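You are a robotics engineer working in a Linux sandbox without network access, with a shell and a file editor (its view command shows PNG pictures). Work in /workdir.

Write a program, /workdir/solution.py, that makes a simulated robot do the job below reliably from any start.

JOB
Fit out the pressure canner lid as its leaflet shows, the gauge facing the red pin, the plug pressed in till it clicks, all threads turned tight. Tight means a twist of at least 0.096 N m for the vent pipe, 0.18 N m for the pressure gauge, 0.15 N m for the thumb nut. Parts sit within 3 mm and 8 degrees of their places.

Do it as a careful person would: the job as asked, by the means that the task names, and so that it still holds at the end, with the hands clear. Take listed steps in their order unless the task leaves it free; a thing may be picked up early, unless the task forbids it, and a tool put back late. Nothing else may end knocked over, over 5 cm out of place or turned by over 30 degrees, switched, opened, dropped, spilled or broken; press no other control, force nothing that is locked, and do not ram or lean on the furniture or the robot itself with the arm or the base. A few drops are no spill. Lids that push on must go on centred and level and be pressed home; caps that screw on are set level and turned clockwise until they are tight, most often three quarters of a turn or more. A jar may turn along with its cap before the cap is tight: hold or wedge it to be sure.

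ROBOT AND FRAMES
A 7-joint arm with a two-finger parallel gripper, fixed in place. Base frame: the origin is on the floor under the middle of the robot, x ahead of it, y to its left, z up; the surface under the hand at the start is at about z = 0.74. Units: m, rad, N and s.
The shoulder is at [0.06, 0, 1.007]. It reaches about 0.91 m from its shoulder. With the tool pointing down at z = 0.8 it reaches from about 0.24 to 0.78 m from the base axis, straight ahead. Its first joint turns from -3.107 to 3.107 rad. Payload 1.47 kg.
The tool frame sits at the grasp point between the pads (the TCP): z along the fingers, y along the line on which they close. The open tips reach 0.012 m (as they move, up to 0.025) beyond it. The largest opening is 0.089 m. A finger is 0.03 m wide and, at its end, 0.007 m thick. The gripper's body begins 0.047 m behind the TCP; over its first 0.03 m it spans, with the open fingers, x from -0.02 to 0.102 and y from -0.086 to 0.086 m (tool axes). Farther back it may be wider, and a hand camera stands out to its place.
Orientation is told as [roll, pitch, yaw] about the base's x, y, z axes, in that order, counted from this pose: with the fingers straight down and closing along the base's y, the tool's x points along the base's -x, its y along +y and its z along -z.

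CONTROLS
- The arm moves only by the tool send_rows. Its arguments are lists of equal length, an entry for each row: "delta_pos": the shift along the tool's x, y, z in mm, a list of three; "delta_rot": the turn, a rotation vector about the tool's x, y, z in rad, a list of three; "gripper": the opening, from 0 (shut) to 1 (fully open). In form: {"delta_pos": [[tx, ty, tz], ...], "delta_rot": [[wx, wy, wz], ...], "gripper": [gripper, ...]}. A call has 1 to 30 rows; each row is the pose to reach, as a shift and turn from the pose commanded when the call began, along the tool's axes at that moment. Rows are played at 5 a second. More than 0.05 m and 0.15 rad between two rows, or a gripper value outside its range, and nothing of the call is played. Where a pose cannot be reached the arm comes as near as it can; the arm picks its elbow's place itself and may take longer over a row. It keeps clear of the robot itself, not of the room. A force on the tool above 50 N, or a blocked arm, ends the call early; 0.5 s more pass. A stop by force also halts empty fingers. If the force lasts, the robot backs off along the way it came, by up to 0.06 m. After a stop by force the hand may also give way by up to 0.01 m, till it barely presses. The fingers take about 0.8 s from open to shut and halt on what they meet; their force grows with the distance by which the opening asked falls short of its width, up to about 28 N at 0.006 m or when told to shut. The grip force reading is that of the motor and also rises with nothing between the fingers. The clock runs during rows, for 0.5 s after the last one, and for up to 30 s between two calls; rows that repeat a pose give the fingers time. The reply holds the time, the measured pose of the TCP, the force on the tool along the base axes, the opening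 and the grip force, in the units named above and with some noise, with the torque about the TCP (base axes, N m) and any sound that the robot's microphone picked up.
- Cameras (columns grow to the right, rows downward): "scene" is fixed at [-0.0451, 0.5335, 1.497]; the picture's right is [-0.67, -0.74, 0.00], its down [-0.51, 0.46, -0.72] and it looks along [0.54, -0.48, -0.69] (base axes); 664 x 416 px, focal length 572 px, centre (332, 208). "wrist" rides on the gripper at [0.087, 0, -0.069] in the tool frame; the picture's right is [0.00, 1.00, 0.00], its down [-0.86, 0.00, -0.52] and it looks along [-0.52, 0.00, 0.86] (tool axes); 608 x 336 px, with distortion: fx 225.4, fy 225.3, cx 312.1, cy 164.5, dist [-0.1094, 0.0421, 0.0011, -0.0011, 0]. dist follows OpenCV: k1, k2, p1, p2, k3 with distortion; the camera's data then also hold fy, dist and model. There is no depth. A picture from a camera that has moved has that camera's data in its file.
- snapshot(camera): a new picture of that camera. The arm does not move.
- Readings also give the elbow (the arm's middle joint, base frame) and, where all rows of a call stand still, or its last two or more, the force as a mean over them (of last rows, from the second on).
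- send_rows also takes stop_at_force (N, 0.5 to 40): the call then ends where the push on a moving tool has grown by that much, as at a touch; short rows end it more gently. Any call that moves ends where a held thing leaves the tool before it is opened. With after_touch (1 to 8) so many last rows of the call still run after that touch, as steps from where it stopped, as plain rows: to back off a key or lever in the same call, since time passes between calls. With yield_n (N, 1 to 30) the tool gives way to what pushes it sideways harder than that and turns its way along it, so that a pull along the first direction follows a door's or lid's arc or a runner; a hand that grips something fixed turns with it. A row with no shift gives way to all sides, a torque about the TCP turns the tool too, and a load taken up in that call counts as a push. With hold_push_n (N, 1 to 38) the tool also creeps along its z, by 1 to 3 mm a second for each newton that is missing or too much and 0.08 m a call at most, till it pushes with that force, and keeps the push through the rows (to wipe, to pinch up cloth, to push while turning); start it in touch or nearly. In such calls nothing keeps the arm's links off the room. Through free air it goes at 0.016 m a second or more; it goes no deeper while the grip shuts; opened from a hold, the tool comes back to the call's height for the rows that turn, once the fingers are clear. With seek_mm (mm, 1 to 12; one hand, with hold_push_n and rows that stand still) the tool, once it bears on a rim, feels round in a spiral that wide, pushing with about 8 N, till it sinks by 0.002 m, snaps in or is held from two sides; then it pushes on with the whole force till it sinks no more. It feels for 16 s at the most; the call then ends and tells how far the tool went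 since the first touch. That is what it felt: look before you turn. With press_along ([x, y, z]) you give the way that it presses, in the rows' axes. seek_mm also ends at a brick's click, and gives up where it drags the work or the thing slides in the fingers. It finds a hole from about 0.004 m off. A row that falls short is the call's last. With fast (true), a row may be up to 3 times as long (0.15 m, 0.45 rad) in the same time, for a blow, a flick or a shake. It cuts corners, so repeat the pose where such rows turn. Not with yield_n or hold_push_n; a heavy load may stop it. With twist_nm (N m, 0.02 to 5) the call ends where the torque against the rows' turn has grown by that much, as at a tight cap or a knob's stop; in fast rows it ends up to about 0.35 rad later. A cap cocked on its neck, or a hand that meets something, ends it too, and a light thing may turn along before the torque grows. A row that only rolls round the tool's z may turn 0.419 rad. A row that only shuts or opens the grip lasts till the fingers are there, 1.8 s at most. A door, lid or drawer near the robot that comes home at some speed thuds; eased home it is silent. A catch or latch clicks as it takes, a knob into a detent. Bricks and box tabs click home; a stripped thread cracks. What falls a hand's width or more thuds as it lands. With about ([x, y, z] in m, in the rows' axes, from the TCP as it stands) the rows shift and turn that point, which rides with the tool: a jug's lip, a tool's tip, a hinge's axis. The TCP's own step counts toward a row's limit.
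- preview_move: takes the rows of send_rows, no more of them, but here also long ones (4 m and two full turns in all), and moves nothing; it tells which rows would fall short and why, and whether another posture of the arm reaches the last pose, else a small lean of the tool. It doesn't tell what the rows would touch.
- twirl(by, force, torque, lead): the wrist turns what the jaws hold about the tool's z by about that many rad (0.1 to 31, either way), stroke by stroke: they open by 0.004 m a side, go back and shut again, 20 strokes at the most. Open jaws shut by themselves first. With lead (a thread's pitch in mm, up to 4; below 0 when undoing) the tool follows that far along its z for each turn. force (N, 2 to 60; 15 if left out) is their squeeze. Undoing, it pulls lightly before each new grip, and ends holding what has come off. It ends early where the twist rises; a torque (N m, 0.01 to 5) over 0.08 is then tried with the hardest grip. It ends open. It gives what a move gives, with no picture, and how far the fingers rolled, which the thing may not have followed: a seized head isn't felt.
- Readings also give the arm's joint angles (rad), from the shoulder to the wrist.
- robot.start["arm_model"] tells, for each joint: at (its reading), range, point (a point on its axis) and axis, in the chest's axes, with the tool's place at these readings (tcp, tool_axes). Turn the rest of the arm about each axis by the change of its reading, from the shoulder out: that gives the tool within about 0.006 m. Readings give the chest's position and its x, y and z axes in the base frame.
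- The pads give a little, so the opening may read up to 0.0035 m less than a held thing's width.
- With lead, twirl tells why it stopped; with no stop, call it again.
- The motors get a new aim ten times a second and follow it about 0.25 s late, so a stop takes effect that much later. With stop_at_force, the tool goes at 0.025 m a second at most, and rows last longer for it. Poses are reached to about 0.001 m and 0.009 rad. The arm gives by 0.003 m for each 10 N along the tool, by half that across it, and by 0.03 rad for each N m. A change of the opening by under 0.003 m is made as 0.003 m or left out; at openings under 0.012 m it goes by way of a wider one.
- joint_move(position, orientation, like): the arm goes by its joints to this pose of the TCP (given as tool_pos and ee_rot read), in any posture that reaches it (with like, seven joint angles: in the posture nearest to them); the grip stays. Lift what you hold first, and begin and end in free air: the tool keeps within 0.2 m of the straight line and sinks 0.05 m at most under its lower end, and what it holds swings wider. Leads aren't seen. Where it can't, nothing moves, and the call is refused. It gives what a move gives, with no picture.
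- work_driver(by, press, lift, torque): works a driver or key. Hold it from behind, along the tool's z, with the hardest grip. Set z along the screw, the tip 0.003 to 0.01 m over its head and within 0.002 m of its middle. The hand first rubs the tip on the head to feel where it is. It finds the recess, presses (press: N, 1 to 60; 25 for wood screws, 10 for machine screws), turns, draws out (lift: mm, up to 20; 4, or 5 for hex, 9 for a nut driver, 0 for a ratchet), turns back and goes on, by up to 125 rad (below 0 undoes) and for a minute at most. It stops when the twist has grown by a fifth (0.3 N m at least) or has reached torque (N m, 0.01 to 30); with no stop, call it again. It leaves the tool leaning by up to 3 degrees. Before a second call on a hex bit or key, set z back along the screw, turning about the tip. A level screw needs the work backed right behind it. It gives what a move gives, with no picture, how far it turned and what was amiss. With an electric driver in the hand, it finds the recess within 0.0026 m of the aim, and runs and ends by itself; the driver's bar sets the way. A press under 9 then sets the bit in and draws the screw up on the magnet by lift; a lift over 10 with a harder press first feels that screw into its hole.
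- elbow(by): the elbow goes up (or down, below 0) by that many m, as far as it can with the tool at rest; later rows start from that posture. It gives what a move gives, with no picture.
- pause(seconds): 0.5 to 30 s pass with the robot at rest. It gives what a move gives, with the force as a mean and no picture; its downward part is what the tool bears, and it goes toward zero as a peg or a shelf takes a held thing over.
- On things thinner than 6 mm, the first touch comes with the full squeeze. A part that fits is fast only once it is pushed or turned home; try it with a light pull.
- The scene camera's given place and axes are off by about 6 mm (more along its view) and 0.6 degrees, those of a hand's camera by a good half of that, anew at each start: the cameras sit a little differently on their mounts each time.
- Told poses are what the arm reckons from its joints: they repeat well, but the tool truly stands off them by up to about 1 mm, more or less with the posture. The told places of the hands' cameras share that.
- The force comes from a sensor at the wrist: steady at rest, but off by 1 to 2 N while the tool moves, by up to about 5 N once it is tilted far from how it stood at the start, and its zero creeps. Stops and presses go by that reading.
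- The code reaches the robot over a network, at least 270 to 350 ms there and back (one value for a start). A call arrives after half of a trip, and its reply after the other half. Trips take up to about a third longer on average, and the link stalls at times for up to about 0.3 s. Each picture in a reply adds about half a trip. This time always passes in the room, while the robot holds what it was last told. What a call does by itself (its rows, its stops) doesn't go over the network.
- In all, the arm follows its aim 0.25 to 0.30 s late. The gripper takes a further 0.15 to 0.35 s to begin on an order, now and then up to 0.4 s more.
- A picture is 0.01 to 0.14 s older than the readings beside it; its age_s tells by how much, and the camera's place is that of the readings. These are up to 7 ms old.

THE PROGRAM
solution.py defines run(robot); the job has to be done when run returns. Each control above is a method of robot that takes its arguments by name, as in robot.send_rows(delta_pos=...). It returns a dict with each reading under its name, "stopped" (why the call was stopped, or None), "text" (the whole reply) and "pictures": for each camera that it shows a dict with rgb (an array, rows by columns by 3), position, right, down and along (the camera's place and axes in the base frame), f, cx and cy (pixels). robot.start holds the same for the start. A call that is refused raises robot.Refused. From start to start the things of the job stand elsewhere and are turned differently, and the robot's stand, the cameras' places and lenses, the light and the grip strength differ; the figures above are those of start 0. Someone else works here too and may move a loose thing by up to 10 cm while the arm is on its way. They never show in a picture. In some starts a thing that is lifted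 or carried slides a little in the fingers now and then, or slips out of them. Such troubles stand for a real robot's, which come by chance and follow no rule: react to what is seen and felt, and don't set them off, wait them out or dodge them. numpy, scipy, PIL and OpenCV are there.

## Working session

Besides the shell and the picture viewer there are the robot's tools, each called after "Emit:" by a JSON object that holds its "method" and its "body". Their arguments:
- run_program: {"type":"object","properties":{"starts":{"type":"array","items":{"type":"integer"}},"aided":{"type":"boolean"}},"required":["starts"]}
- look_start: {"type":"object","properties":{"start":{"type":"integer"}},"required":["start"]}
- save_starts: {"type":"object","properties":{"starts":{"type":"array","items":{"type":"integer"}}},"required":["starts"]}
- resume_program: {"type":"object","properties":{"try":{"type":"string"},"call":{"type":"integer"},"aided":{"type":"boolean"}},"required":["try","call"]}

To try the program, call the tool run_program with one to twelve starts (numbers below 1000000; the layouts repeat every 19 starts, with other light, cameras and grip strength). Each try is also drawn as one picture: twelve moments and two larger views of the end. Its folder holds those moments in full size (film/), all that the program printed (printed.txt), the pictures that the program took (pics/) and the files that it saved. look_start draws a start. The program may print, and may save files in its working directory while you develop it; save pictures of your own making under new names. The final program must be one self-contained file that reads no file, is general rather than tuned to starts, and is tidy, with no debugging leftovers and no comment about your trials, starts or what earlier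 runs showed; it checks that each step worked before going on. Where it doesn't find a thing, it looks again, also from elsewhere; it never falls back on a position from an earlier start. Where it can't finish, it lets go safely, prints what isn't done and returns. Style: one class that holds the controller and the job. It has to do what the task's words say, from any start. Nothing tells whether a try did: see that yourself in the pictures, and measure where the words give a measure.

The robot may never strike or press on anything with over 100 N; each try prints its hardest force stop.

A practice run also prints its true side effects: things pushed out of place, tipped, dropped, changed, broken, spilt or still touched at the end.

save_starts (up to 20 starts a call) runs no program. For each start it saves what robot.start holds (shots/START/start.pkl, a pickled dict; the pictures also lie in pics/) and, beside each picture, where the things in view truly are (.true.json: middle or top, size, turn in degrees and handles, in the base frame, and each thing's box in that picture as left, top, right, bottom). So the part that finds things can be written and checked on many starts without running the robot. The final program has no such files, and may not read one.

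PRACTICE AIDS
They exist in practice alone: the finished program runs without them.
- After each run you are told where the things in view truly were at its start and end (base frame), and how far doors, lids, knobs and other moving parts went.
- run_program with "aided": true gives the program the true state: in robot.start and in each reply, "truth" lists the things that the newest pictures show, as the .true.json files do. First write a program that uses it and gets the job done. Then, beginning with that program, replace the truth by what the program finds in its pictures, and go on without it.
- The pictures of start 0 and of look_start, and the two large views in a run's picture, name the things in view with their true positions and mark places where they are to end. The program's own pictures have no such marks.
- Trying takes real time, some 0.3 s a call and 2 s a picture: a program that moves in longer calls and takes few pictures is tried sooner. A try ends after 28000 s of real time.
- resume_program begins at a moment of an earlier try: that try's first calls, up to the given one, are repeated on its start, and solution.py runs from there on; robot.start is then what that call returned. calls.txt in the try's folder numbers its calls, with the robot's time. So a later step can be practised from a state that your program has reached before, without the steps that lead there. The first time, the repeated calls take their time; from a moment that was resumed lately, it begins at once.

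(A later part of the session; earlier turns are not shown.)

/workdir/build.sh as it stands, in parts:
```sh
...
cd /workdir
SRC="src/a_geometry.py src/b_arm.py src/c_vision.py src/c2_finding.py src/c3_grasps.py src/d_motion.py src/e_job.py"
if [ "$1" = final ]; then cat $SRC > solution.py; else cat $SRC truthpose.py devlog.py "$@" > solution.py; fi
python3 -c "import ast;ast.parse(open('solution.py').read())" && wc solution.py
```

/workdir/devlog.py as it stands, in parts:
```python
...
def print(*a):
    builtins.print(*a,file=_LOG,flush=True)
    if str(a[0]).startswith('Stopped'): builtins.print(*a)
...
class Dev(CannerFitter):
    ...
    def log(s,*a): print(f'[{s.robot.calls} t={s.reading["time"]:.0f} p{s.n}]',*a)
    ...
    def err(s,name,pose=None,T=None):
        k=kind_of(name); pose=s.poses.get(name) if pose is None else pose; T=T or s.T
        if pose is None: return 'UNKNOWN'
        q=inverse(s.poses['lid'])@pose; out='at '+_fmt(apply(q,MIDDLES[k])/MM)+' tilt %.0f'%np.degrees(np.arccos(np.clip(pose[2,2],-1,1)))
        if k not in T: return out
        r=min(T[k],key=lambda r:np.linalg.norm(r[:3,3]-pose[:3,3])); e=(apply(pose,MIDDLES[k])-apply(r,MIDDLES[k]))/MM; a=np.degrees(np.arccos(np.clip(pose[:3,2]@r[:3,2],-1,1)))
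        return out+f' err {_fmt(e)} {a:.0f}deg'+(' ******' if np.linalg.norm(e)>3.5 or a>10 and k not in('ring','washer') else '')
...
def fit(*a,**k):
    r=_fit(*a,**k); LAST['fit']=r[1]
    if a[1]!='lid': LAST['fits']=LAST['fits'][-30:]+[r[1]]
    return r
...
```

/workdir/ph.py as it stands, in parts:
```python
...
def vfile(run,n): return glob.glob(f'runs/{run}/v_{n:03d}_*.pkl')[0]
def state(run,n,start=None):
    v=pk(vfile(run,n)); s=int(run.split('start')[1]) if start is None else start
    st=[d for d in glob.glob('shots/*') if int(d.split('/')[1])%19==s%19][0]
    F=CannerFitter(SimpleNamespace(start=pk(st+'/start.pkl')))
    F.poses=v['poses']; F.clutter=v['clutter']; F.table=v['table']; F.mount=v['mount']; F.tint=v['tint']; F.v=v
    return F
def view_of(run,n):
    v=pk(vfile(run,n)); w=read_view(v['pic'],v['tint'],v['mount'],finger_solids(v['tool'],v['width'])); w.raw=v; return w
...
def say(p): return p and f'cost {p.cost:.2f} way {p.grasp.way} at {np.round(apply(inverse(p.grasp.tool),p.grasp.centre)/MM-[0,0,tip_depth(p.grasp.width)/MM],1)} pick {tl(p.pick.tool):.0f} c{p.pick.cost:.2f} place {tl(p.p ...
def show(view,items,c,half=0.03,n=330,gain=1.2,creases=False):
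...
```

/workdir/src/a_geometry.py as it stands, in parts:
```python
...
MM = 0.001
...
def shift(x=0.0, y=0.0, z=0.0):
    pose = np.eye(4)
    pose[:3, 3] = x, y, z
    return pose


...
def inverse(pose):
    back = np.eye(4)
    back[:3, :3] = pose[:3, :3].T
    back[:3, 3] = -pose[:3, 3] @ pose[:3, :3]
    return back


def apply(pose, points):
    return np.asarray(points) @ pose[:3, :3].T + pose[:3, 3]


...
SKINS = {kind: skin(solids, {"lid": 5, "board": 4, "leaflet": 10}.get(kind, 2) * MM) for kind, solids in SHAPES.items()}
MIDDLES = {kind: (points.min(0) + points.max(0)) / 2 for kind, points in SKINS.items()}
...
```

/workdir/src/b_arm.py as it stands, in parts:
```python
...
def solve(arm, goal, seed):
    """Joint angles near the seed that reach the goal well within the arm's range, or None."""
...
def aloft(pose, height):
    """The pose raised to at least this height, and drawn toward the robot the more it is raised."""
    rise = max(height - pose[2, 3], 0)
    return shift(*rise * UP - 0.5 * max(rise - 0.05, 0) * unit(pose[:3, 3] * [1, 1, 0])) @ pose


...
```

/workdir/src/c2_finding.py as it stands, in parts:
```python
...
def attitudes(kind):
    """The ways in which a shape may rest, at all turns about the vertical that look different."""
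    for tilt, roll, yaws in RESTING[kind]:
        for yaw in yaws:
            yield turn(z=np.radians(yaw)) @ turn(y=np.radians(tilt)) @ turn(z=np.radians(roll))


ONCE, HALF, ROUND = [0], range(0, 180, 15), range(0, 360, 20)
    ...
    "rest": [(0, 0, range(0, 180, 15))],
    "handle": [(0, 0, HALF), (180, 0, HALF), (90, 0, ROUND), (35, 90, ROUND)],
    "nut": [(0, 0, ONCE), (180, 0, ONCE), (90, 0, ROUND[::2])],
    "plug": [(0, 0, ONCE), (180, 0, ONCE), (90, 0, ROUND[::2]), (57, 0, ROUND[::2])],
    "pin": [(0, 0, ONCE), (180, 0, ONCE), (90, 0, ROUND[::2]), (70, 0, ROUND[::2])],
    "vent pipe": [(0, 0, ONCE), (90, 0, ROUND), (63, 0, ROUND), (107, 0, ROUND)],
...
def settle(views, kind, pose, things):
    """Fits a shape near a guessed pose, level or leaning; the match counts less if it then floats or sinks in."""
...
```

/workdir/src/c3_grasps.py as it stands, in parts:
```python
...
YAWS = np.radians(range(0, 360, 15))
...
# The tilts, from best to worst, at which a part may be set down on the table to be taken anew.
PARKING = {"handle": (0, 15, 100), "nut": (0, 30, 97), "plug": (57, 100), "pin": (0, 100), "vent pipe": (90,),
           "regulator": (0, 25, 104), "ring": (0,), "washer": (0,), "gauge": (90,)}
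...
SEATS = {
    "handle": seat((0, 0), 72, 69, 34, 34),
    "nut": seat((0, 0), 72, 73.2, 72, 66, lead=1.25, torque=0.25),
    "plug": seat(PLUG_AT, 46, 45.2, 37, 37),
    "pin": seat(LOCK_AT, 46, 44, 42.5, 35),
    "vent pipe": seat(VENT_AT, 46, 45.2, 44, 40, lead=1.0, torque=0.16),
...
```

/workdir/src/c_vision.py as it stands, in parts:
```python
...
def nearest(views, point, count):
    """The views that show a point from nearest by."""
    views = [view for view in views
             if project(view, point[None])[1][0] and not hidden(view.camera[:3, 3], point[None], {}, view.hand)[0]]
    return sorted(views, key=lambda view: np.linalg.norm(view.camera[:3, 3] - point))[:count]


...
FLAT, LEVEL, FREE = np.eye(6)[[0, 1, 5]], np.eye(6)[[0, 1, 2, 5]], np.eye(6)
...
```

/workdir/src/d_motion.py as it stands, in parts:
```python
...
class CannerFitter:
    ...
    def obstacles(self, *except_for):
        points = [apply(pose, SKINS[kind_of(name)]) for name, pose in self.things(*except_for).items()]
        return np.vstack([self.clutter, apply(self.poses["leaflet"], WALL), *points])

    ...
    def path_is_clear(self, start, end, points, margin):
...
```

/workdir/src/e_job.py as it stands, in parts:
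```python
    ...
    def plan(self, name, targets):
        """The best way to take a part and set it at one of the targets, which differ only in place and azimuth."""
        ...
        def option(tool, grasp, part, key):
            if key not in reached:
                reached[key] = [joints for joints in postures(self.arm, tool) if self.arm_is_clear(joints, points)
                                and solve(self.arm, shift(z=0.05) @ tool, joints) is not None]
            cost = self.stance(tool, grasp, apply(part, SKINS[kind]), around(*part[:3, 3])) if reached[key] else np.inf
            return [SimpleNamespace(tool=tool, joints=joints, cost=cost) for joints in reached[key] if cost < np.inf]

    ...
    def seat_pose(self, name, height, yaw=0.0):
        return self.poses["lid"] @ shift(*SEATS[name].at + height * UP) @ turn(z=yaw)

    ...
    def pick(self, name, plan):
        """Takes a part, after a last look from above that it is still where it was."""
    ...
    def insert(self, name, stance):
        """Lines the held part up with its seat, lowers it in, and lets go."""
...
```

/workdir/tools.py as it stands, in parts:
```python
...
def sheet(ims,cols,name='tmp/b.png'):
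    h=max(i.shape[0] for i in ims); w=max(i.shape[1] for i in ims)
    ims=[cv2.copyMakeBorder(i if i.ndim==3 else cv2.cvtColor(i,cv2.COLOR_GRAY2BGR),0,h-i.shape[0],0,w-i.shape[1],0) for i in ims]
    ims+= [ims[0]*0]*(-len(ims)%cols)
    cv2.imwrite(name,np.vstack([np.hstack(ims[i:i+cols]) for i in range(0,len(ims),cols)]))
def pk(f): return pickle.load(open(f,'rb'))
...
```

Emit:
{"method": "run_program", "body": {"starts": [102,100,105], "aided": true}}

```text
start 102: the program ran to its end; ended at 1388 s after 609 calls; force stops 0; side effects: none; picture: runs/019_start102/film.png
truly, at the start (base frame, m): lid handle middle [0.272, 0.694, 0.756], turned 48.0 degrees; lock pin middle [0.462, 0.323, 0.751], turned 108.0 degrees; regulator weight middle [0.114, 0.573, 0.76], turned -6.0 degrees; weight ring middle [0.139, 0.468, 0.744], turned 80.0 degrees; weight ring middle [0.218, 0.61, 0.744], turned 83.0 degrees; gauge washer middle [0.185, 0.532, 0.756], turned -50.0 degrees; thumb nut middle [0.198, 0.686, 0.746], turned 177.0 degrees; safety plug middle [0.586, 0.316, 0.749], turned -56.0 degrees; vent pipe middle [0.396, 0.219, 0.75], turned -33.0 degrees; pressure gauge middle [0.627, 0.337, 0.75], turned 179.0 degrees; long rail middle [0.064, 0.615, 0.762], turned -45.0 degrees; long rail middle [0.032, 0.647, 0.762], turned -45.0 degrees; washer rest middle [0.185, 0.532, 0.747], turned -50.0 degrees; short rail middle [0.16, 0.712, 0.762], turned -45.0 degrees; long rail middle [0.16, 0.776, 0.762], turned -45.0 degrees; towel holder middle [-0.025, 0.824, 0.749], turned -45.0 degrees
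truly, at the end (base frame, m): lid handle middle [0.368, 0.45, 0.79], turned -43.0 degrees; regulator weight middle [0.114, 0.573, 0.76], turned -6.0 degrees; vent pipe middle [0.431, 0.247, 0.75], turned 37.0 degrees; pressure gauge middle [0.627, 0.338, 0.75], turned 179.0 degrees; fittings board middle [0.527, 0.329, 0.753], turned -45.0 degrees; pressure canner lid middle [0.368, 0.449, 0.776], turned -43.0 degrees; canner lid leaflet middle [0.54, 0.625, 0.883], turned -45.0 degrees
Stopped, as the vent pipe couldn't be fitted. Not done: vent pipe, regulator, first ring, second ring, washer, gauge.

start 100: the program ran to its end; ended at 1493 s after 678 calls; force stops 0; side effects: none; picture: runs/019_start100/film.png
truly, at the start (base frame, m): lid handle middle [0.323, 0.565, 0.756], turned 43.0 degrees; lock pin middle [0.673, 0.345, 0.751], turned 18.0 degrees; regulator weight middle [0.191, 0.52, 0.76], turned 152.0 degrees; weight ring middle [0.102, 0.485, 0.744], turned -26.0 degrees; weight ring middle [0.285, 0.632, 0.744], turned 34.0 degrees; gauge washer middle [0.154, 0.425, 0.756], turned -65.0 degrees; thumb nut middle [0.149, 0.559, 0.746], turned 75.0 degrees; safety plug middle [0.478, 0.298, 0.749], turned 125.0 degrees; vent pipe middle [0.629, 0.269, 0.75], turned 74.0 degrees; pressure gauge middle [0.583, 0.315, 0.792], turned -45.0 degrees; pressure canner lid middle [0.371, 0.385, 0.776], turned -45.0 degrees; washer rest middle [0.154, 0.425, 0.747], turned -65.0 degrees; canner lid leaflet middle [0.54, 0.554, 0.883], turned -45.0 degrees; long rail middle [0.064, 0.544, 0.762], turned -45.0 degrees; fittings board middle [0.527, 0.258, 0.753], turned -45.0 degrees; short rail middle [0.16, 0.641, 0.762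], turned -45.0 degrees
truly, at the end (base frame, m): lid handle middle [0.372, 0.385, 0.79], turned -44.0 degrees; lock pin middle [0.673, 0.345, 0.751], turned 18.0 degrees; regulator weight middle [0.191, 0.52, 0.76], turned 152.0 degrees; weight ring middle [0.285, 0.632, 0.744], turned 34.0 degrees; thumb nut middle [0.372, 0.385, 0.812], turned -148.0 degrees; safety plug middle [0.414, 0.131, 0.748], turned 128.0 degrees; vent pipe middle [0.629, 0.269, 0.75], turned 74.0 degrees; pressure gauge middle [0.583, 0.315, 0.792], turned -45.0 degrees; fittings board middle [0.527, 0.258, 0.753], turned -45.0 degrees; pressure canner lid middle [0.372, 0.385, 0.776], turned -45.0 degrees; canner lid leaflet middle [0.54, 0.554, 0.883], turned -45.0 degrees
Stopped, as the plug couldn't be fitted. Not done: plug, pin, vent pipe, regulator, first ring, second ring, washer, gauge.

start 105: the program ran to its end; ended at 1157 s after 618 calls; force stops 0; side effects: cl vent on the floor; picture: runs/019_start105/film.png
truly, at the start (base frame, m): lid handle middle [0.278, 0.511, 0.756], turned -141.0 degrees; lock pin middle [0.666, 0.184, 0.751], turned -167.0 degrees; regulator weight middle [0.192, 0.462, 0.76], turned -61.0 degrees; weight ring middle [0.348, 0.502, 0.744], turned 127.0 degrees; weight ring middle [0.39, 0.632, 0.744], turned 179.0 degrees; gauge washer middle [0.203, 0.361, 0.756], turned -15.0 degrees; thumb nut middle [0.35, 0.574, 0.746], turned -149.0 degrees; safety plug middle [0.599, 0.124, 0.749], turned 87.0 degrees; vent pipe middle [0.702, 0.212, 0.75], turned 161.0 degrees; pressure gauge middle [0.494, 0.052, 0.75], turned 79.0 degrees; washer rest middle [0.203, 0.361, 0.747], turned -15.0 degrees; pressure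 canner lid middle [0.442, 0.315, 0.776], turned -45.0 degrees; long rail middle [0.134, 0.474, 0.762], turned -45.0 degrees; long rail middle [0.102, 0.506, 0.762], turned -45.0 degrees; short rail middle [0.231, 0.571, 0.762], turned -45.0 degrees
truly, at the end (base frame, m): lid handle middle [0.442, 0.315, 0.79], turned 135.0 degrees; lock pin middle [0.393, 0.265, 0.786], turned -124.0 degrees; regulator weight middle [0.192, 0.462, 0.76], turned -61.0 degrees; gauge washer middle [0.203, 0.361, 0.756], turned -15.0 degrees; thumb nut middle [0.442, 0.314, 0.812], turned 10.0 degrees; safety plug middle [0.369, 0.334, 0.787], turned 100.0 degrees; pressure gauge middle [0.494, 0.052, 0.75], turned 79.0 degrees; fittings board middle [0.576, 0.176, 0.753], turned -44.0 degrees; pressure canner lid middle [0.442, 0.314, 0.776], turned -45.0 degrees; canner lid leaflet middle [0.611, 0.483, 0.883], turned -45.0 degrees
Stopped too many pictures
```

```bash
cd /workdir && cat > lg.sh <<'E'
#!/bin/bash
# lg.sh RUN FROM_PATTERN N
awk -v p="$2" '$0~p{f=1} f' runs/$1/log.txt | grep -v 'None$' | grep -v 'twirl.*| *|' | head -${3:-40} | sed 's/ q .*//; s/deg//' | cut -c1-150
E
chmod +x lg.sh; ./lg.sh 019_start102 'search plug' 45; echo; echo ==== 105; ./lg.sh 019_start105 'search vent' 22
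```

```text
[130 t=380 p29] search plug 0.06 2 match 0.55 at 55.0 -250.4 9.5 tilt 0 err 0.5 -0.9 0.0 0
[130 t=380 p29] plan plug 24 10.2s cost 4.00 way (20, 0) at -4.0 0.0 -3.0 pick 0 c1.38 place 0 c1.56
[137 t=408 p30]    lowered short by 2.3
Trying again: something is in the way of the plug.
[148 t=427 p32] search plug 0.06 2 match 0.58 at 54.8 -250.4 9.5 tilt 0 err 0.3 -1.0 0.1 0
[148 t=427 p32] plan plug 24 9.9s cost 4.05 way (20, 0) at 4.0 0.0 -3.0 pick 0 c1.42 place 0 c1.56
[155 t=450 p33]    lowered short by 2.2
Trying again: something is in the way of the plug.
[165 t=464 p35] search plug 0.06 2 match 0.53 at 55.1 -250.2 9.5 tilt 0 err 0.4 -0.7 0.0 0
[165 t=464 p35] plan plug 24 9.5s cost 6.09 way (20, 0) at -4.0 0.0 -3.0 pick 0 c3.48 place 0 c1.56
[165 t=464 p35] plan plug 48 1.4s cost 2.38 way (20, 60) at -4.0 0.0 -3.0 pick 60 c0.74 place 3 c0.00
[165 t=464 p35] plan plug 48 1.9s cost 3.13 way (20, 60) at -8.0 0.0 -6.0 pick 60 c1.64 place 3 c0.00
[165 t=464 p35] plan plug 48 3.4s cost 3.98 way (20, -20) at -8.0 -0.0 -3.0 pick -20 c1.81 place 37 c0.00
[165 t=464 p35] plan plug 48 1.3s cost 2.78 way (20, -10) at -4.0 0.0 -4.5 pick -10 c1.54 place 47 c0.00
[172 t=499 p36]    lowered short by 2.2
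Trying again: something is in the way of the plug.
[183 t=519 p38] search plug 0.06 2 match 0.58 at 54.9 -250.3 9.2 tilt 0 err 0.4 -0.9 -0.2 0
[183 t=519 p38] plan plug 24 9.9s cost 6.07 way (20, 0) at 4.0 0.0 -3.0 pick 0 c3.44 place 0 c1.56
[183 t=519 p38] plan plug 48 1.4s cost 2.42 way (20, 60) at -8.0 -0.0 -3.0 pick 60 c0.74 place 3 c0.00
[183 t=519 p38] plan plug 48 1.8s cost 3.10 way (20, 60) at -8.0 0.0 -6.0 pick 60 c1.61 place 3 c0.00
[183 t=519 p38] plan plug 48 1.4s cost 3.73 way (20, -10) at -12.0 0.0 -4.5 pick -10 c2.01 place 47 c0.00
[183 t=519 p38] plan plug 48 1.1s cost 2.89 way (20, -10) at -4.0 0.0 -4.5 pick -10 c1.65 place 47 c0.00
[190 t=548 p39]    lowered short by 2.3
Trying again: something is in the way of the plug.
[200 t=562 p41] search plug 0.06 2 match 0.55 at 55.1 -250.4 9.1 tilt 0 err 0.5 -0.8 -0.4 0
[200 t=562 p41] plan plug 24 9.7s cost 8.07 way (20, 0) at -4.0 0.0 -3.0 pick 0 c5.46 place 0 c1.56
[200 t=562 p41] plan plug 48 1.4s cost 2.45 way (20, 60) at -8.0 -0.0 -3.0 pick 60 c0.76 place 3 c0.00
[200 t=562 p41] plan plug 48 1.8s cost 2.83 way (20, 60) at -8.0 0.0 -4.5 pick 60 c1.29 place 3 c0.00
[200 t=562 p41] plan plug 48 3.7s cost 4.17 way (20, -20) at -8.0 -0.0 -3.0 pick -20 c1.87 place 37 c0.00
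[200 t=562 p41] plan plug 48 1.1s cost 2.98 way (20, -10) at -4.0 0.0 -4.5 pick -10 c1.74 place 47 c0.00
[209 t=597 p42] picked plug width 18.8 match 0.68
[214 t=609 p42]    lowered: part at -150.6 -111.9 3.9 F 1.0 -0.2 1.1
[223 t=623 p44] search plug 0.06 2 match 0.63 at -150.9 -103.9 8.8 tilt 57 err 0.1 -1.2 0.9 103 ******
[223 t=623 p44] plan plug 24 12.6s cost 4.21 way (20, 50) at -12.0 0.0 -3.0 pick -7 c0.13 place 50 c1.53
[231 t=651 p45] picked plug width 19.2 match 0.82
   [233] REFUSED joint_move it found no way there; nothing moved
[237 t=662 p46] hold plug match 0.39 shift -0.1 0.1 -0.1 rot 0.0 0.0 0.0 at -38.3 65.3 70.1 tilt 0 err 0.6 0.2 0.2 2
[241 t=669 p46]    lowered: part at -37.9 66.2 38.8 F -0.3 0.6 2.1
   [242] t=672 send_rows z 74.8 w 19.6 F -2.1 -3.8 11.4 M [-0.05, 0.07, 0.04] |  |  
   [243] t=675 send_rows z 74.5 w 19.6 F -1.9 -4.5 17.8 M [-0.03, 0.0, 0.05] |  |  
   [244] t=677 send_rows z 74.2 w 19.6 F -3.1 -6.1 24.8 M [-0.06, -0.07, 0.03] |  |  
   [245] t=680 send_rows z 73.9 w 19.6 F -2.6 -5.9 29.1 M [-0.1, -0.19, 0.02] |  |  
   [246] t=682 send_rows z 73.8 w 19.6 F -3.5 -6.6 34.6 M [-0.16, -0.2, 0.0] |  |  
   [247] t=685 send_rows z 73.7 w 19.6 F -3.0 -6.4 39.1 M [-0.21, -0.28, 0.0] |  |  
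   [248] t=688 send_rows z 73.7 w 19.6 F -1.2 -4.6 36.5 M [-0.17, -0.3, 0.03] |  |  

==== 105
[234 t=575 p49] search vent pipe 0.06 2 match 0.41 at 110.7 -256.1 10.0 tilt 90 err -0.0 0.7 0.2 0
[234 t=575 p49] plan vent pipe 24 2.1s cost 1.07 way (6.8, 100) at -8.0 0.0 -6.0 pick 10 c0.28 place 10 c0.00
[234 t=575 p49] plan vent pipe 24 3.9s cost 0.82 way (6.8, -90) at 8.0 -0.0 -6.0 pick 0 c0.26 place 0 c0.00
[241 t=596 p50]    lowered short by 0.8
[243 t=600 p50] picked vent pipe width 6.7 match 0.56
   [244] t=601 send_rows z 99.6 w 0.0 F 0.2 0.0 -0.1 M [0.0, 0.03, 0.0] | stopped in row 2: the held thing left the tool; the commande |  
Trying again: the vent pipe slipped out of the fingers.
   [245] t=603 send_rows z 99.4 w 14.1 F 0.0 0.1 -0.2 M [-0.01, 0.01, 0.0] |  | thud 
[254 t=616 p52] search vent pipe 0.06 2 match 0.00 NOT FOUND
[263 t=631 p55] search vent pipe 0.16 3 match 0.00 NOT FOUND
[294 t=674 p65] search vent pipe 0.42 10 match 0.00 NOT FOUND
[324 t=718 p75] search vent pipe 0.42 10 match 0.01 NOT FOUND
[354 t=760 p85] search vent pipe 0.42 10 match 0.06 NOT FOUND
[384 t=804 p95] search vent pipe 0.42 10 match 0.00 NOT FOUND
[414 t=848 p105] search vent pipe 0.42 10 match 0.05 NOT FOUND
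Trying again: the vent pipe isn't to be found.
[446 t=894 p115] search vent pipe 0.42 10 match 0.00 NOT FOUND
[476 t=940 p125] search vent pipe 0.42 10 match 0.00 NOT FOUND
[506 t=987 p135] search vent pipe 0.42 10 match 0.00 NOT FOUND
[536 t=1032 p145] search vent pipe 0.42 10 match 0.06 NOT FOUND
[566 t=1078 p155] search vent pipe 0.42 10 match 0.03 NOT FOUND
Trying again: the vent pipe isn't to be found.
```

```bash
cd /workdir && ./lg.sh 019_start100 'search plug' 50
```

```text
[158 t=448 p37] search plug 0.06 2 match 0.51 at 13.6 -137.5 10.2 tilt 180 err 0.7 -0.3 0.7 0
[158 t=448 p37] plan plug 24 0.9s cost 7.99 way (8, 170) at -8.0 0.0 -2.0 pick -10 c2.34 place 70 c2.20
[166 t=468 p38] picked plug width 8.4 match 0.50
   [168] REFUSED joint_move it found no way there; nothing moved
[173 t=487 p38]    lowered: part at -151.0 -189.5 15.6 F -0.2 -0.3 0.1
[183 t=503 p40] search plug 0.06 2 match 0.37 at -148.1 -182.2 12.4 tilt 174 err -0.1 0.9 2.5 86 ******
[183 t=503 p40] plan plug 24 0.9s cost 3.69 way (20, 160) at -8.0 -0.0 -2.0 pick -14 c0.23 place 60 c0.00
[183 t=503 p40] plan plug 24 0.9s cost 2.96 way (20, 160) at -4.0 0.0 -3.0 pick -14 c0.15 place 60 c0.00
[183 t=503 p40] plan plug 24 0.6s cost 4.94 way (20, -120) at -12.0 0.0 -2.0 pick 54 c1.86 place -20 c0.00
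[191 t=522 p41] picked plug width 21.2 match 0.23
[196 t=535 p41]    lowered: part at -166.5 -219.5 12.3 F -0.2 -0.2 0.0
[206 t=551 p43] search plug 0.06 2 match 0.57 at -161.8 -208.5 8.6 tilt 57 err 1.7 0.6 0.7 109 ******
[206 t=551 p43] plan plug 24 1.5s cost 5.92 way (20, 50) at -12.0 -0.0 -2.0 pick -6 c0.00 place 50 c1.53
[214 t=571 p44] picked plug width 19.2 match 0.68
Trying again: the way is blocked.
[218 t=581 p44]    lowered: part at -153.9 -212.2 3.7 F -0.1 -0.4 0.5
[229 t=599 p46] search plug 0.06 2 match 0.51 at -161.6 -209.3 8.5 tilt 57 err 1.4 0.2 0.6 109 ******
[229 t=599 p46] plan plug 24 1.5s cost 5.95 way (20, 50) at -12.0 -0.0 -2.0 pick -6 c0.00 place 50 c1.53
[229 t=599 p46] plan plug 48 0.4s cost 2.29 way (20, 50) at 0.0 0.0 -3.0 pick -6 c0.00 place -7 c0.00
[229 t=599 p46] plan plug 48 0.3s cost 2.29 way (20, 50) at 0.0 0.0 -3.0 pick -6 c0.00 place -7 c0.00
[229 t=599 p46] plan plug 48 0.3s cost 0.09 way (20, -60) at -0.0 0.0 -6.0 pick -3 c0.00 place -3 c0.00
[237 t=617 p47] picked plug width 18.8 match 0.57
[241 t=626 p47]    lowered: part at -143.2 -213.8 3.6 F 0.2 -0.4 0.2
[250 t=640 p49] search plug 0.06 2 match 0.55 at -150.5 -209.9 8.6 tilt 57 err 0.8 0.6 0.6 109 ******
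[250 t=640 p49] plan plug 24 1.4s cost 6.03 way (20, 50) at -12.0 -0.0 -2.0 pick -6 c0.00 place 50 c1.73
[250 t=640 p49] plan plug 48 0.3s cost 2.28 way (20, 50) at 0.0 0.0 -3.0 pick -6 c0.00 place -7 c0.00
[250 t=640 p49] plan plug 48 0.2s cost 0.09 way (20, -60) at -0.0 0.0 -6.0 pick -3 c0.00 place -3 c0.00
[258 t=660 p50] picked plug width 18.8 match 0.54
[262 t=669 p50]    lowered: part at -142.7 -213.2 3.5 F -0.1 -0.4 1.0
[271 t=683 p52] search plug 0.06 2 match 0.53 at -149.4 -209.1 8.6 tilt 57 err 0.9 0.9 0.7 109 ******
[271 t=683 p52] plan plug 24 1.7s cost 6.02 way (20, 50) at -12.0 -0.0 -2.0 pick -6 c0.00 place 50 c1.73
[279 t=700 p53] picked plug width 19.2 match 0.72
Trying again: the way is blocked.
[283 t=709 p53]    lowered: part at -141.9 -212.9 3.6 F 0.2 -0.6 0.6
[294 t=727 p55] search plug 0.06 2 match 0.54 at -149.1 -208.9 8.5 tilt 57 err 1.0 0.3 0.6 109 ******
[294 t=727 p55] plan plug 24 1.4s cost 6.04 way (20, 50) at -12.0 -0.0 -2.0 pick -6 c0.00 place 50 c1.73
[294 t=727 p55] plan plug 48 0.3s cost 2.29 way (20, 50) at 0.0 0.0 -3.0 pick -6 c0.00 place -7 c0.00
[294 t=727 p55] plan plug 48 0.3s cost 2.29 way (20, 50) at 0.0 0.0 -3.0 pick -6 c0.00 place -7 c0.00
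[294 t=727 p55] plan plug 48 0.2s cost 0.09 way (20, -60) at -0.0 0.0 -6.0 pick -3 c0.00 place -3 c0.00
[302 t=746 p56] picked plug width 18.8 match 0.55
[306 t=755 p56]    lowered: part at -143.1 -213.6 3.2 F 0.3 -0.4 0.7
[315 t=769 p58] search plug 0.06 2 match 0.54 at -149.1 -209.9 9.2 tilt 57 err 1.7 0.6 1.3 109 ******
[315 t=769 p58] plan plug 24 1.7s cost 5.83 way (20, 50) at -12.0 -0.0 -2.0 pick -6 c0.00 place 50 c1.73
[315 t=769 p58] plan plug 48 0.3s cost 2.08 way (20, 50) at 0.0 0.0 -3.0 pick -6 c0.00 place -7 c0.00
[315 t=769 p58] plan plug 48 0.3s cost 0.09 way (20, -60) at -0.0 0.0 -6.0 pick -3 c0.00 place -3 c0.00
[323 t=790 p59] picked plug width 18.8 match 0.54
[327 t=798 p59]    lowered: part at -143.6 -213.4 3.9 F 0.2 -0.5 0.4
[336 t=812 p61] search plug 0.06 2 match 0.53 at -151.1 -209.4 8.9 tilt 57 err 1.0 0.5 1.0 109 ******
[336 t=812 p61] plan plug 24 1.6s cost 5.93 way (20, 50) at -12.0 -0.0 -2.0 pick -6 c0.00 place 50 c1.73
[344 t=830 p62] picked plug width 19.2 match 0.74
```

```bash
cd /workdir && python3 - <<'E'
p='devlog.py'; s=open(p).read()
s=s.replace("a=np.degrees(np.arccos(np.clip(pose[:3,2]@r[:3,2],-1,1)))","a=abs(np.degrees(np.arccos(np.clip(pose[2,2],-1,1))-np.arccos(np.clip(r[2,2],-1,1))))")
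open(p,'w').write(s)
E
./lg.sh 019_start102 '248. t=688' 400 | grep -v 'send_rows\|plan ' | head -50 | cut -c1-130; grep -c . runs/019_start102/log.txt; grep -h snap runs/019_*/log.txt | cut -c1-120
```

```text
[252 t=695 p46]    lowered: part at -36.7 67.1 45.8 F -0.6 -0.6 1.2
[255 t=699 p46]    lowered: part at -37.4 66.4 45.8 F -0.3 -0.4 0.9
[258 t=703 p46]    lowered: part at -38.1 67.0 45.5 F -0.3 -0.5 0.9
[261 t=707 p46]    lowered: part at -39.6 65.4 45.7 F -0.3 -0.5 1.2
[264 t=711 p46]    lowered: part at -38.4 65.0 45.8 F 0.1 -0.4 1.0
[267 t=715 p46]    lowered: part at -37.5 65.0 45.7 F -0.5 -0.8 1.7
[270 t=719 p46]    lowered: part at -37.2 68.1 45.7 F -0.5 -0.4 1.0
[273 t=724 p46]    lowered: part at -38.9 67.6 45.4 F -0.5 -0.6 1.1
[276 t=728 p46]    lowered: part at -40.2 65.7 45.4 F -0.5 -0.3 1.2
[279 t=732 p46]    lowered: part at -39.1 64.0 45.6 F -0.6 -0.3 1.1
[282 t=736 p46]    lowered: part at -36.1 64.8 45.6 F -0.4 -0.9 1.3
[285 t=740 p46]    lowered: part at -35.6 66.5 45.6 F -0.3 -0.3 0.9
Trying again: the plug doesn't go into its place.
   [288] REFUSED joint_move it found no way there; nothing moved
   [290] REFUSED joint_move it found no way there; nothing moved
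[295 t=759 p46]    lowered: part at -152.8 -111.8 4.2 F -0.1 0.0 0.1
[306 t=776 p48] search plug 0.06 2 match 0.44 at -152.4 -101.8 12.5 tilt 180 err -1.3 0.2 4.4 125 ******
[312 t=792 p49]    lowered short by 1.3
Trying again: the fingers missed the plug.
[322 t=808 p51] search plug 0.06 2 match 0.59 at -156.0 -98.3 10.8 tilt 90 err 0.7 -0.9 0.7 0
[328 t=829 p52]    lowered short by 0.8
[330 t=833 p52] picked plug width 19.2 match 0.71
[334 t=842 p52]    lowered: part at -143.8 100.2 3.9 F -0.2 -0.2 -0.2
[343 t=856 p54] search plug 0.06 2 match 0.39 at -151.0 105.3 10.2 tilt 82 err 0.4 0.8 2.1 57 ******
[351 t=880 p55] picked plug width 20.0 match 0.68
   [353] REFUSED joint_move it found no way there; nothing moved
   [355] REFUSED joint_move it found no way there; nothing moved
   [357] REFUSED joint_move it found no way there; nothing moved
[361 t=898 p56] hold plug match 0.23 shift -0.0 0.1 -0.0 rot 0.0 0.0 0.0 at -38.2 65.4 68.7 tilt 0 err -0.5 -0.8 0.6 29 ******
[361 t=898 p56]    lid 1 match 0.55 -4.1 -1.5 -0.1 1.53
[364 t=903 p56]    lowered: part at -38.3 66.1 46.1 F -0.7 -0.5 1.1
[367 t=907 p56]    lowered: part at -36.6 66.0 46.6 F 0.0 -0.3 0.8
[370 t=911 p56]    lowered: part at -38.4 66.9 46.1 F -0.5 -0.3 1.1
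[373 t=915 p56]    lowered: part at -39.0 66.4 45.7 F 0.0 -0.1 0.6
[376 t=919 p56]    lowered: part at -39.4 65.6 45.7 F -0.7 -0.6 1.0
[379 t=923 p56]    lowered: part at -38.2 65.3 46.3 F -0.8 -0.5 1.3
[382 t=927 p56]    lowered: part at -37.6 64.7 46.7 F -0.5 -0.4 0.9
[385 t=931 p56]    lowered: part at -37.8 68.2 46.6 F -0.6 -1.1 1.4
[388 t=935 p56]    lowered: part at -39.2 67.3 45.6 F -0.3 -0.6 0.9
[391 t=939 p56]    lowered: part at -40.3 65.6 45.3 F -0.7 -0.1 0.9
[394 t=943 p56]    lowered: part at -39.2 63.5 46.8 F -0.1 -0.5 1.0
[397 t=947 p56]    lowered: part at -37.4 64.7 46.6 F -0.4 -0.4 0.6
[400 t=950 p56]    lowered: part at -35.7 66.6 46.9 F -0.4 -0.4 1.3
Trying again: the plug doesn't go into its place.
   [403] REFUSED joint_move it found no way there; nothing moved
   [405] REFUSED joint_move it found no way there; nothing moved
   [407] REFUSED joint_move it found no way there; nothing moved
[412 t=974 p56]    lowered: part at -134.4 107.5 10.2 F -0.3 -0.9 2.4
[423 t=992 p58] search plug 0.06 2 match 0.61 at -143.4 110.7 9.5 tilt 57 err -0.1 0.3 1.2 57 ******
[432 t=1023 p59] picked plug width 18.8 match 0.74
212
   [444] t=1047 send_rows z 73.0 w 19.6 F -3.9 -9.0 29.5 M [0.02, 0.12, 0.03] |  | snap 
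   [175] t=476 send_rows z 72.3 w 19.6 F -4.9 -6.0 17.7 M [-0.16, 0.13, 0.01] |  | snap 
```

```bash
cd /workdir
cat > tmp/v1.py <<'E'
import sys; sys.path.insert(0,'.')
from ph import *
ims=[]
for run,ns in (('019_start100',(38,39)),('019_start102',(46,47)),('019_start102',(52,53))):
    P=pk(vfile(run,ns[1]+1))['poses']['plug']
    for n in ns:
        w=view_of(run,n); t=[t for t in w.raw['truth'] if 'plug' in t['name']][0]; print(run,n,t['tilt'],t['yaw'])
        ims.append(show(w,[('plug',P)],t['centre'],0.022,200,1.8))
sheet(ims,6)
E
OMP_NUM_THREADS=1 python3 tmp/v1.py
```

```text
019_start100 38 90 -133.0
019_start100 39 90 -133.0
019_start102 46 55 -3.0
019_start102 47 55 -3.0
019_start102 52 55 -6.0
019_start102 53 55 -6.0
```

View /workdir/tmp/b.png

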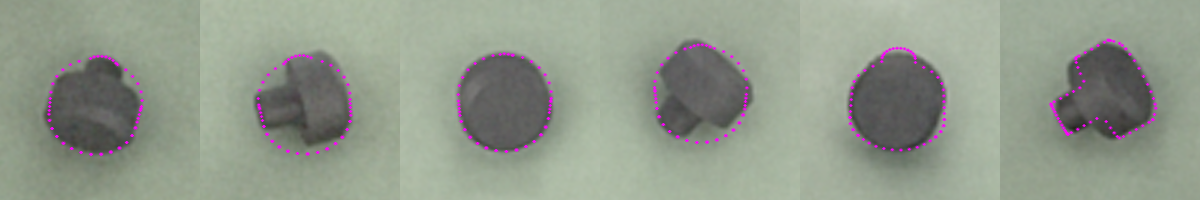

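```bash
cd /workdir && python3 - <<'E'
p='src/c2_finding.py'; s=open(p).read()
s=s.replace('(90, 0, ROUND[::2]), (57, 0, ROUND[::2])','(90, 0, ROUND), (55, 0, ROUND)').replace('(90, 0, ROUND[::2]), (70, 0, ROUND[::2])','(90, 0, ROUND), (70, 0, ROUND)').replace('(90, 0, ROUND[::2])','(90, 0, ROUND)')
s+='''

def reconsider(views, kind, pose, things):
    """Tries every way of resting at the place of a pose; returns the pose that matches best, and its match."""
    middle, options = apply(pose, MIDDLES[kind]), []
    views, floor = nearest(views, middle, 4), apply(pose, SKINS[kind])[:, 2].min()
    for attitude in attitudes(kind):
        trial = shift(*middle[:2] - apply(attitude, MIDDLES[kind])[:2], floor - apply(attitude, SKINS[kind])[:, 2].min()) @ attitude
        options.append(fit(views, kind, trial, LEVEL, (6, 4, 2), things=things))
    trials = [pose] + [trial for trial, _ in sorted(options, key=lambda option: -option[1])[:3]]
    return max((settle(views, kind, trial, things) for trial in trials), key=lambda option: option[1])
'''
open(p,'w').write(s)
p='src/c3_grasps.py'; s=open(p).read()
s=s.replace('"plug": (57, 100)','"plug": (55, 100)')
open(p,'w').write(s)
E
cat > tmp/v2.py <<'E'
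import sys; sys.path.insert(0,'.')
from ph import *
ims=[]
for run,ns,name in (('019_start100',(38,39),'plug'),('019_start102',(46,47),'plug'),('019_start102',(52,53),'plug'),('017_start110',(48,49),'plug'),('019_start105',(47,48),'vent pipe')):
    v=pk(vfile(run,ns[1]+1)); P=v['poses'].pop(name); V=[view_of(run,n) for n in ns]
    t0=time.time(); Q,m=reconsider(V,name,P,v['poses']); t=[t for t in V[0].raw['truth'] if name in t['name']][0]
    print(run,ns,'%.2f'%m,'tilt %.0f'%np.degrees(np.arccos(Q[2,2])),t['tilt'],(apply(Q,MIDDLES[name])-t['centre'])/MM,'%.1fs'%(time.time()-t0))
    for w in V[:2 if len(ims)<6 else 1]: ims.append(show(w,[(name,Q)],t['centre'],0.022,150,1.8))
sheet(ims,8)
E
OMP_NUM_THREADS=1 python3 tmp/v2.py
```

```text
019_start100 (38, 39) 0.61 tilt 90 90 [0.838 0.17  0.03 ] 0.4s
019_start102 (46, 47) 0.73 tilt 55 55 [-0.07  -0.88   1.082] 0.5s
019_start102 (52, 53) 0.74 tilt 55 55 [0.887 0.01  0.724] 0.4s
017_start110 (48, 49) 0.57 tilt 0 124 [ 2.735  1.313 -2.813] 0.5s
019_start105 (47, 48) 0.46 tilt 90 90 [-0.068  0.594  0.215] 0.7s
```

View /workdir/tmp/b.png

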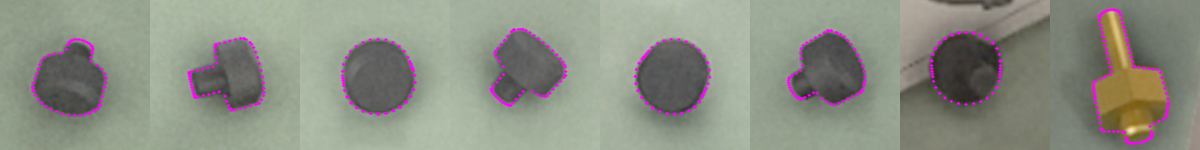

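```bash
cd /workdir && cat > tmp/p4.py <<'E'
import sys; sys.path.insert(0,'.')
from ph import *
F=state('019_start100',43); name='plug'
p=F.plan(name,[F.seat_pose(name,SEATS[name].lowest,y) for y in YAWS]); print(say(p),p.pick.joints)
tool=shift(z=0.03)@p.pick.tool
F.reading={'tool_pos':tool[:3,3],'ee_rot':Rotation.from_matrix(tool[:3,:3]*[-1,1,-1]).as_euler('xyz'),'joint angles':solve(F.arm,tool,p.pick.joints),'grip_width':0.02}
F.held=SimpleNamespace(name=name,pose=inverse(p.grasp.tool)); del F.poses[name]
goal=shift(z=0.046+0.014-0.037)@p.place.tool; joints=solve(F.arm,goal,p.place.joints); print(joints)
points=F.obstacles()
for rise in (0, 0.02, 0.04, 0.06, 0.09, 0.14, 0.2, 0.28):
    height=min(F.tool[2,3],goal[2,3])+rise; high=[aloft(q,height) for q in (F.tool,goal)]
    t=[solve(F.arm,high[0],F.joints),solve(F.arm,high[1],joints)]
    print(rise,t,t[0] is not None and t[1] is not None and (F.path_is_clear(*t,points,0.01),F.path_is_clear(t[1],joints,points,0.0001)))
E
OMP_NUM_THREADS=1 python3 tmp/p4.py
```

```text
cost 5.92 way (20, 50) at [-12.  -0.  -2.] pick -6 c0.00 place 50 c1.53 q [ 1.3  0.2  0.   2.5 -1.7  0.7  2.5] [0.307 0.037 0.    2.699 0.651 0.354 2.594]
[ 1.275  0.111  0.     2.488 -1.592  0.709  2.402]
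0 [array([ 0.281, -0.109, -0.   ,  2.747,  0.522,  0.442,  2.709]), array([ 1.275,  0.111,  0.   ,  2.488, -1.592,  0.709,  2.402])] (False, True)
0.02 [array([ 0.264, -0.179, -0.   ,  2.742,  0.454,  0.512,  2.77 ]), array([ 1.275,  0.111,  0.   ,  2.488, -1.592,  0.709,  2.402])] (False, True)
0.04 [None, array([ 1.275,  0.098,  0.   ,  2.49 , -1.58 ,  0.708,  2.385])] False
0.06 [None, array([ 1.276,  0.039,  0.   ,  2.499, -1.521,  0.71 ,  2.309])] False
0.09 [None, array([ 1.281, -0.051,  0.   ,  2.513, -1.431,  0.72 ,  2.194])] False
0.14 [None, array([ 1.321, -0.254,  0.   ,  2.581, -1.265,  0.776,  2.008])] False
0.2 [None, array([ 1.39 , -0.477,  0.   ,  2.612, -1.082,  0.902,  1.799])] False
0.28 [None, array([ 1.514, -0.697, -0.   ,  2.557, -0.925,  1.146,  1.599])] False
```

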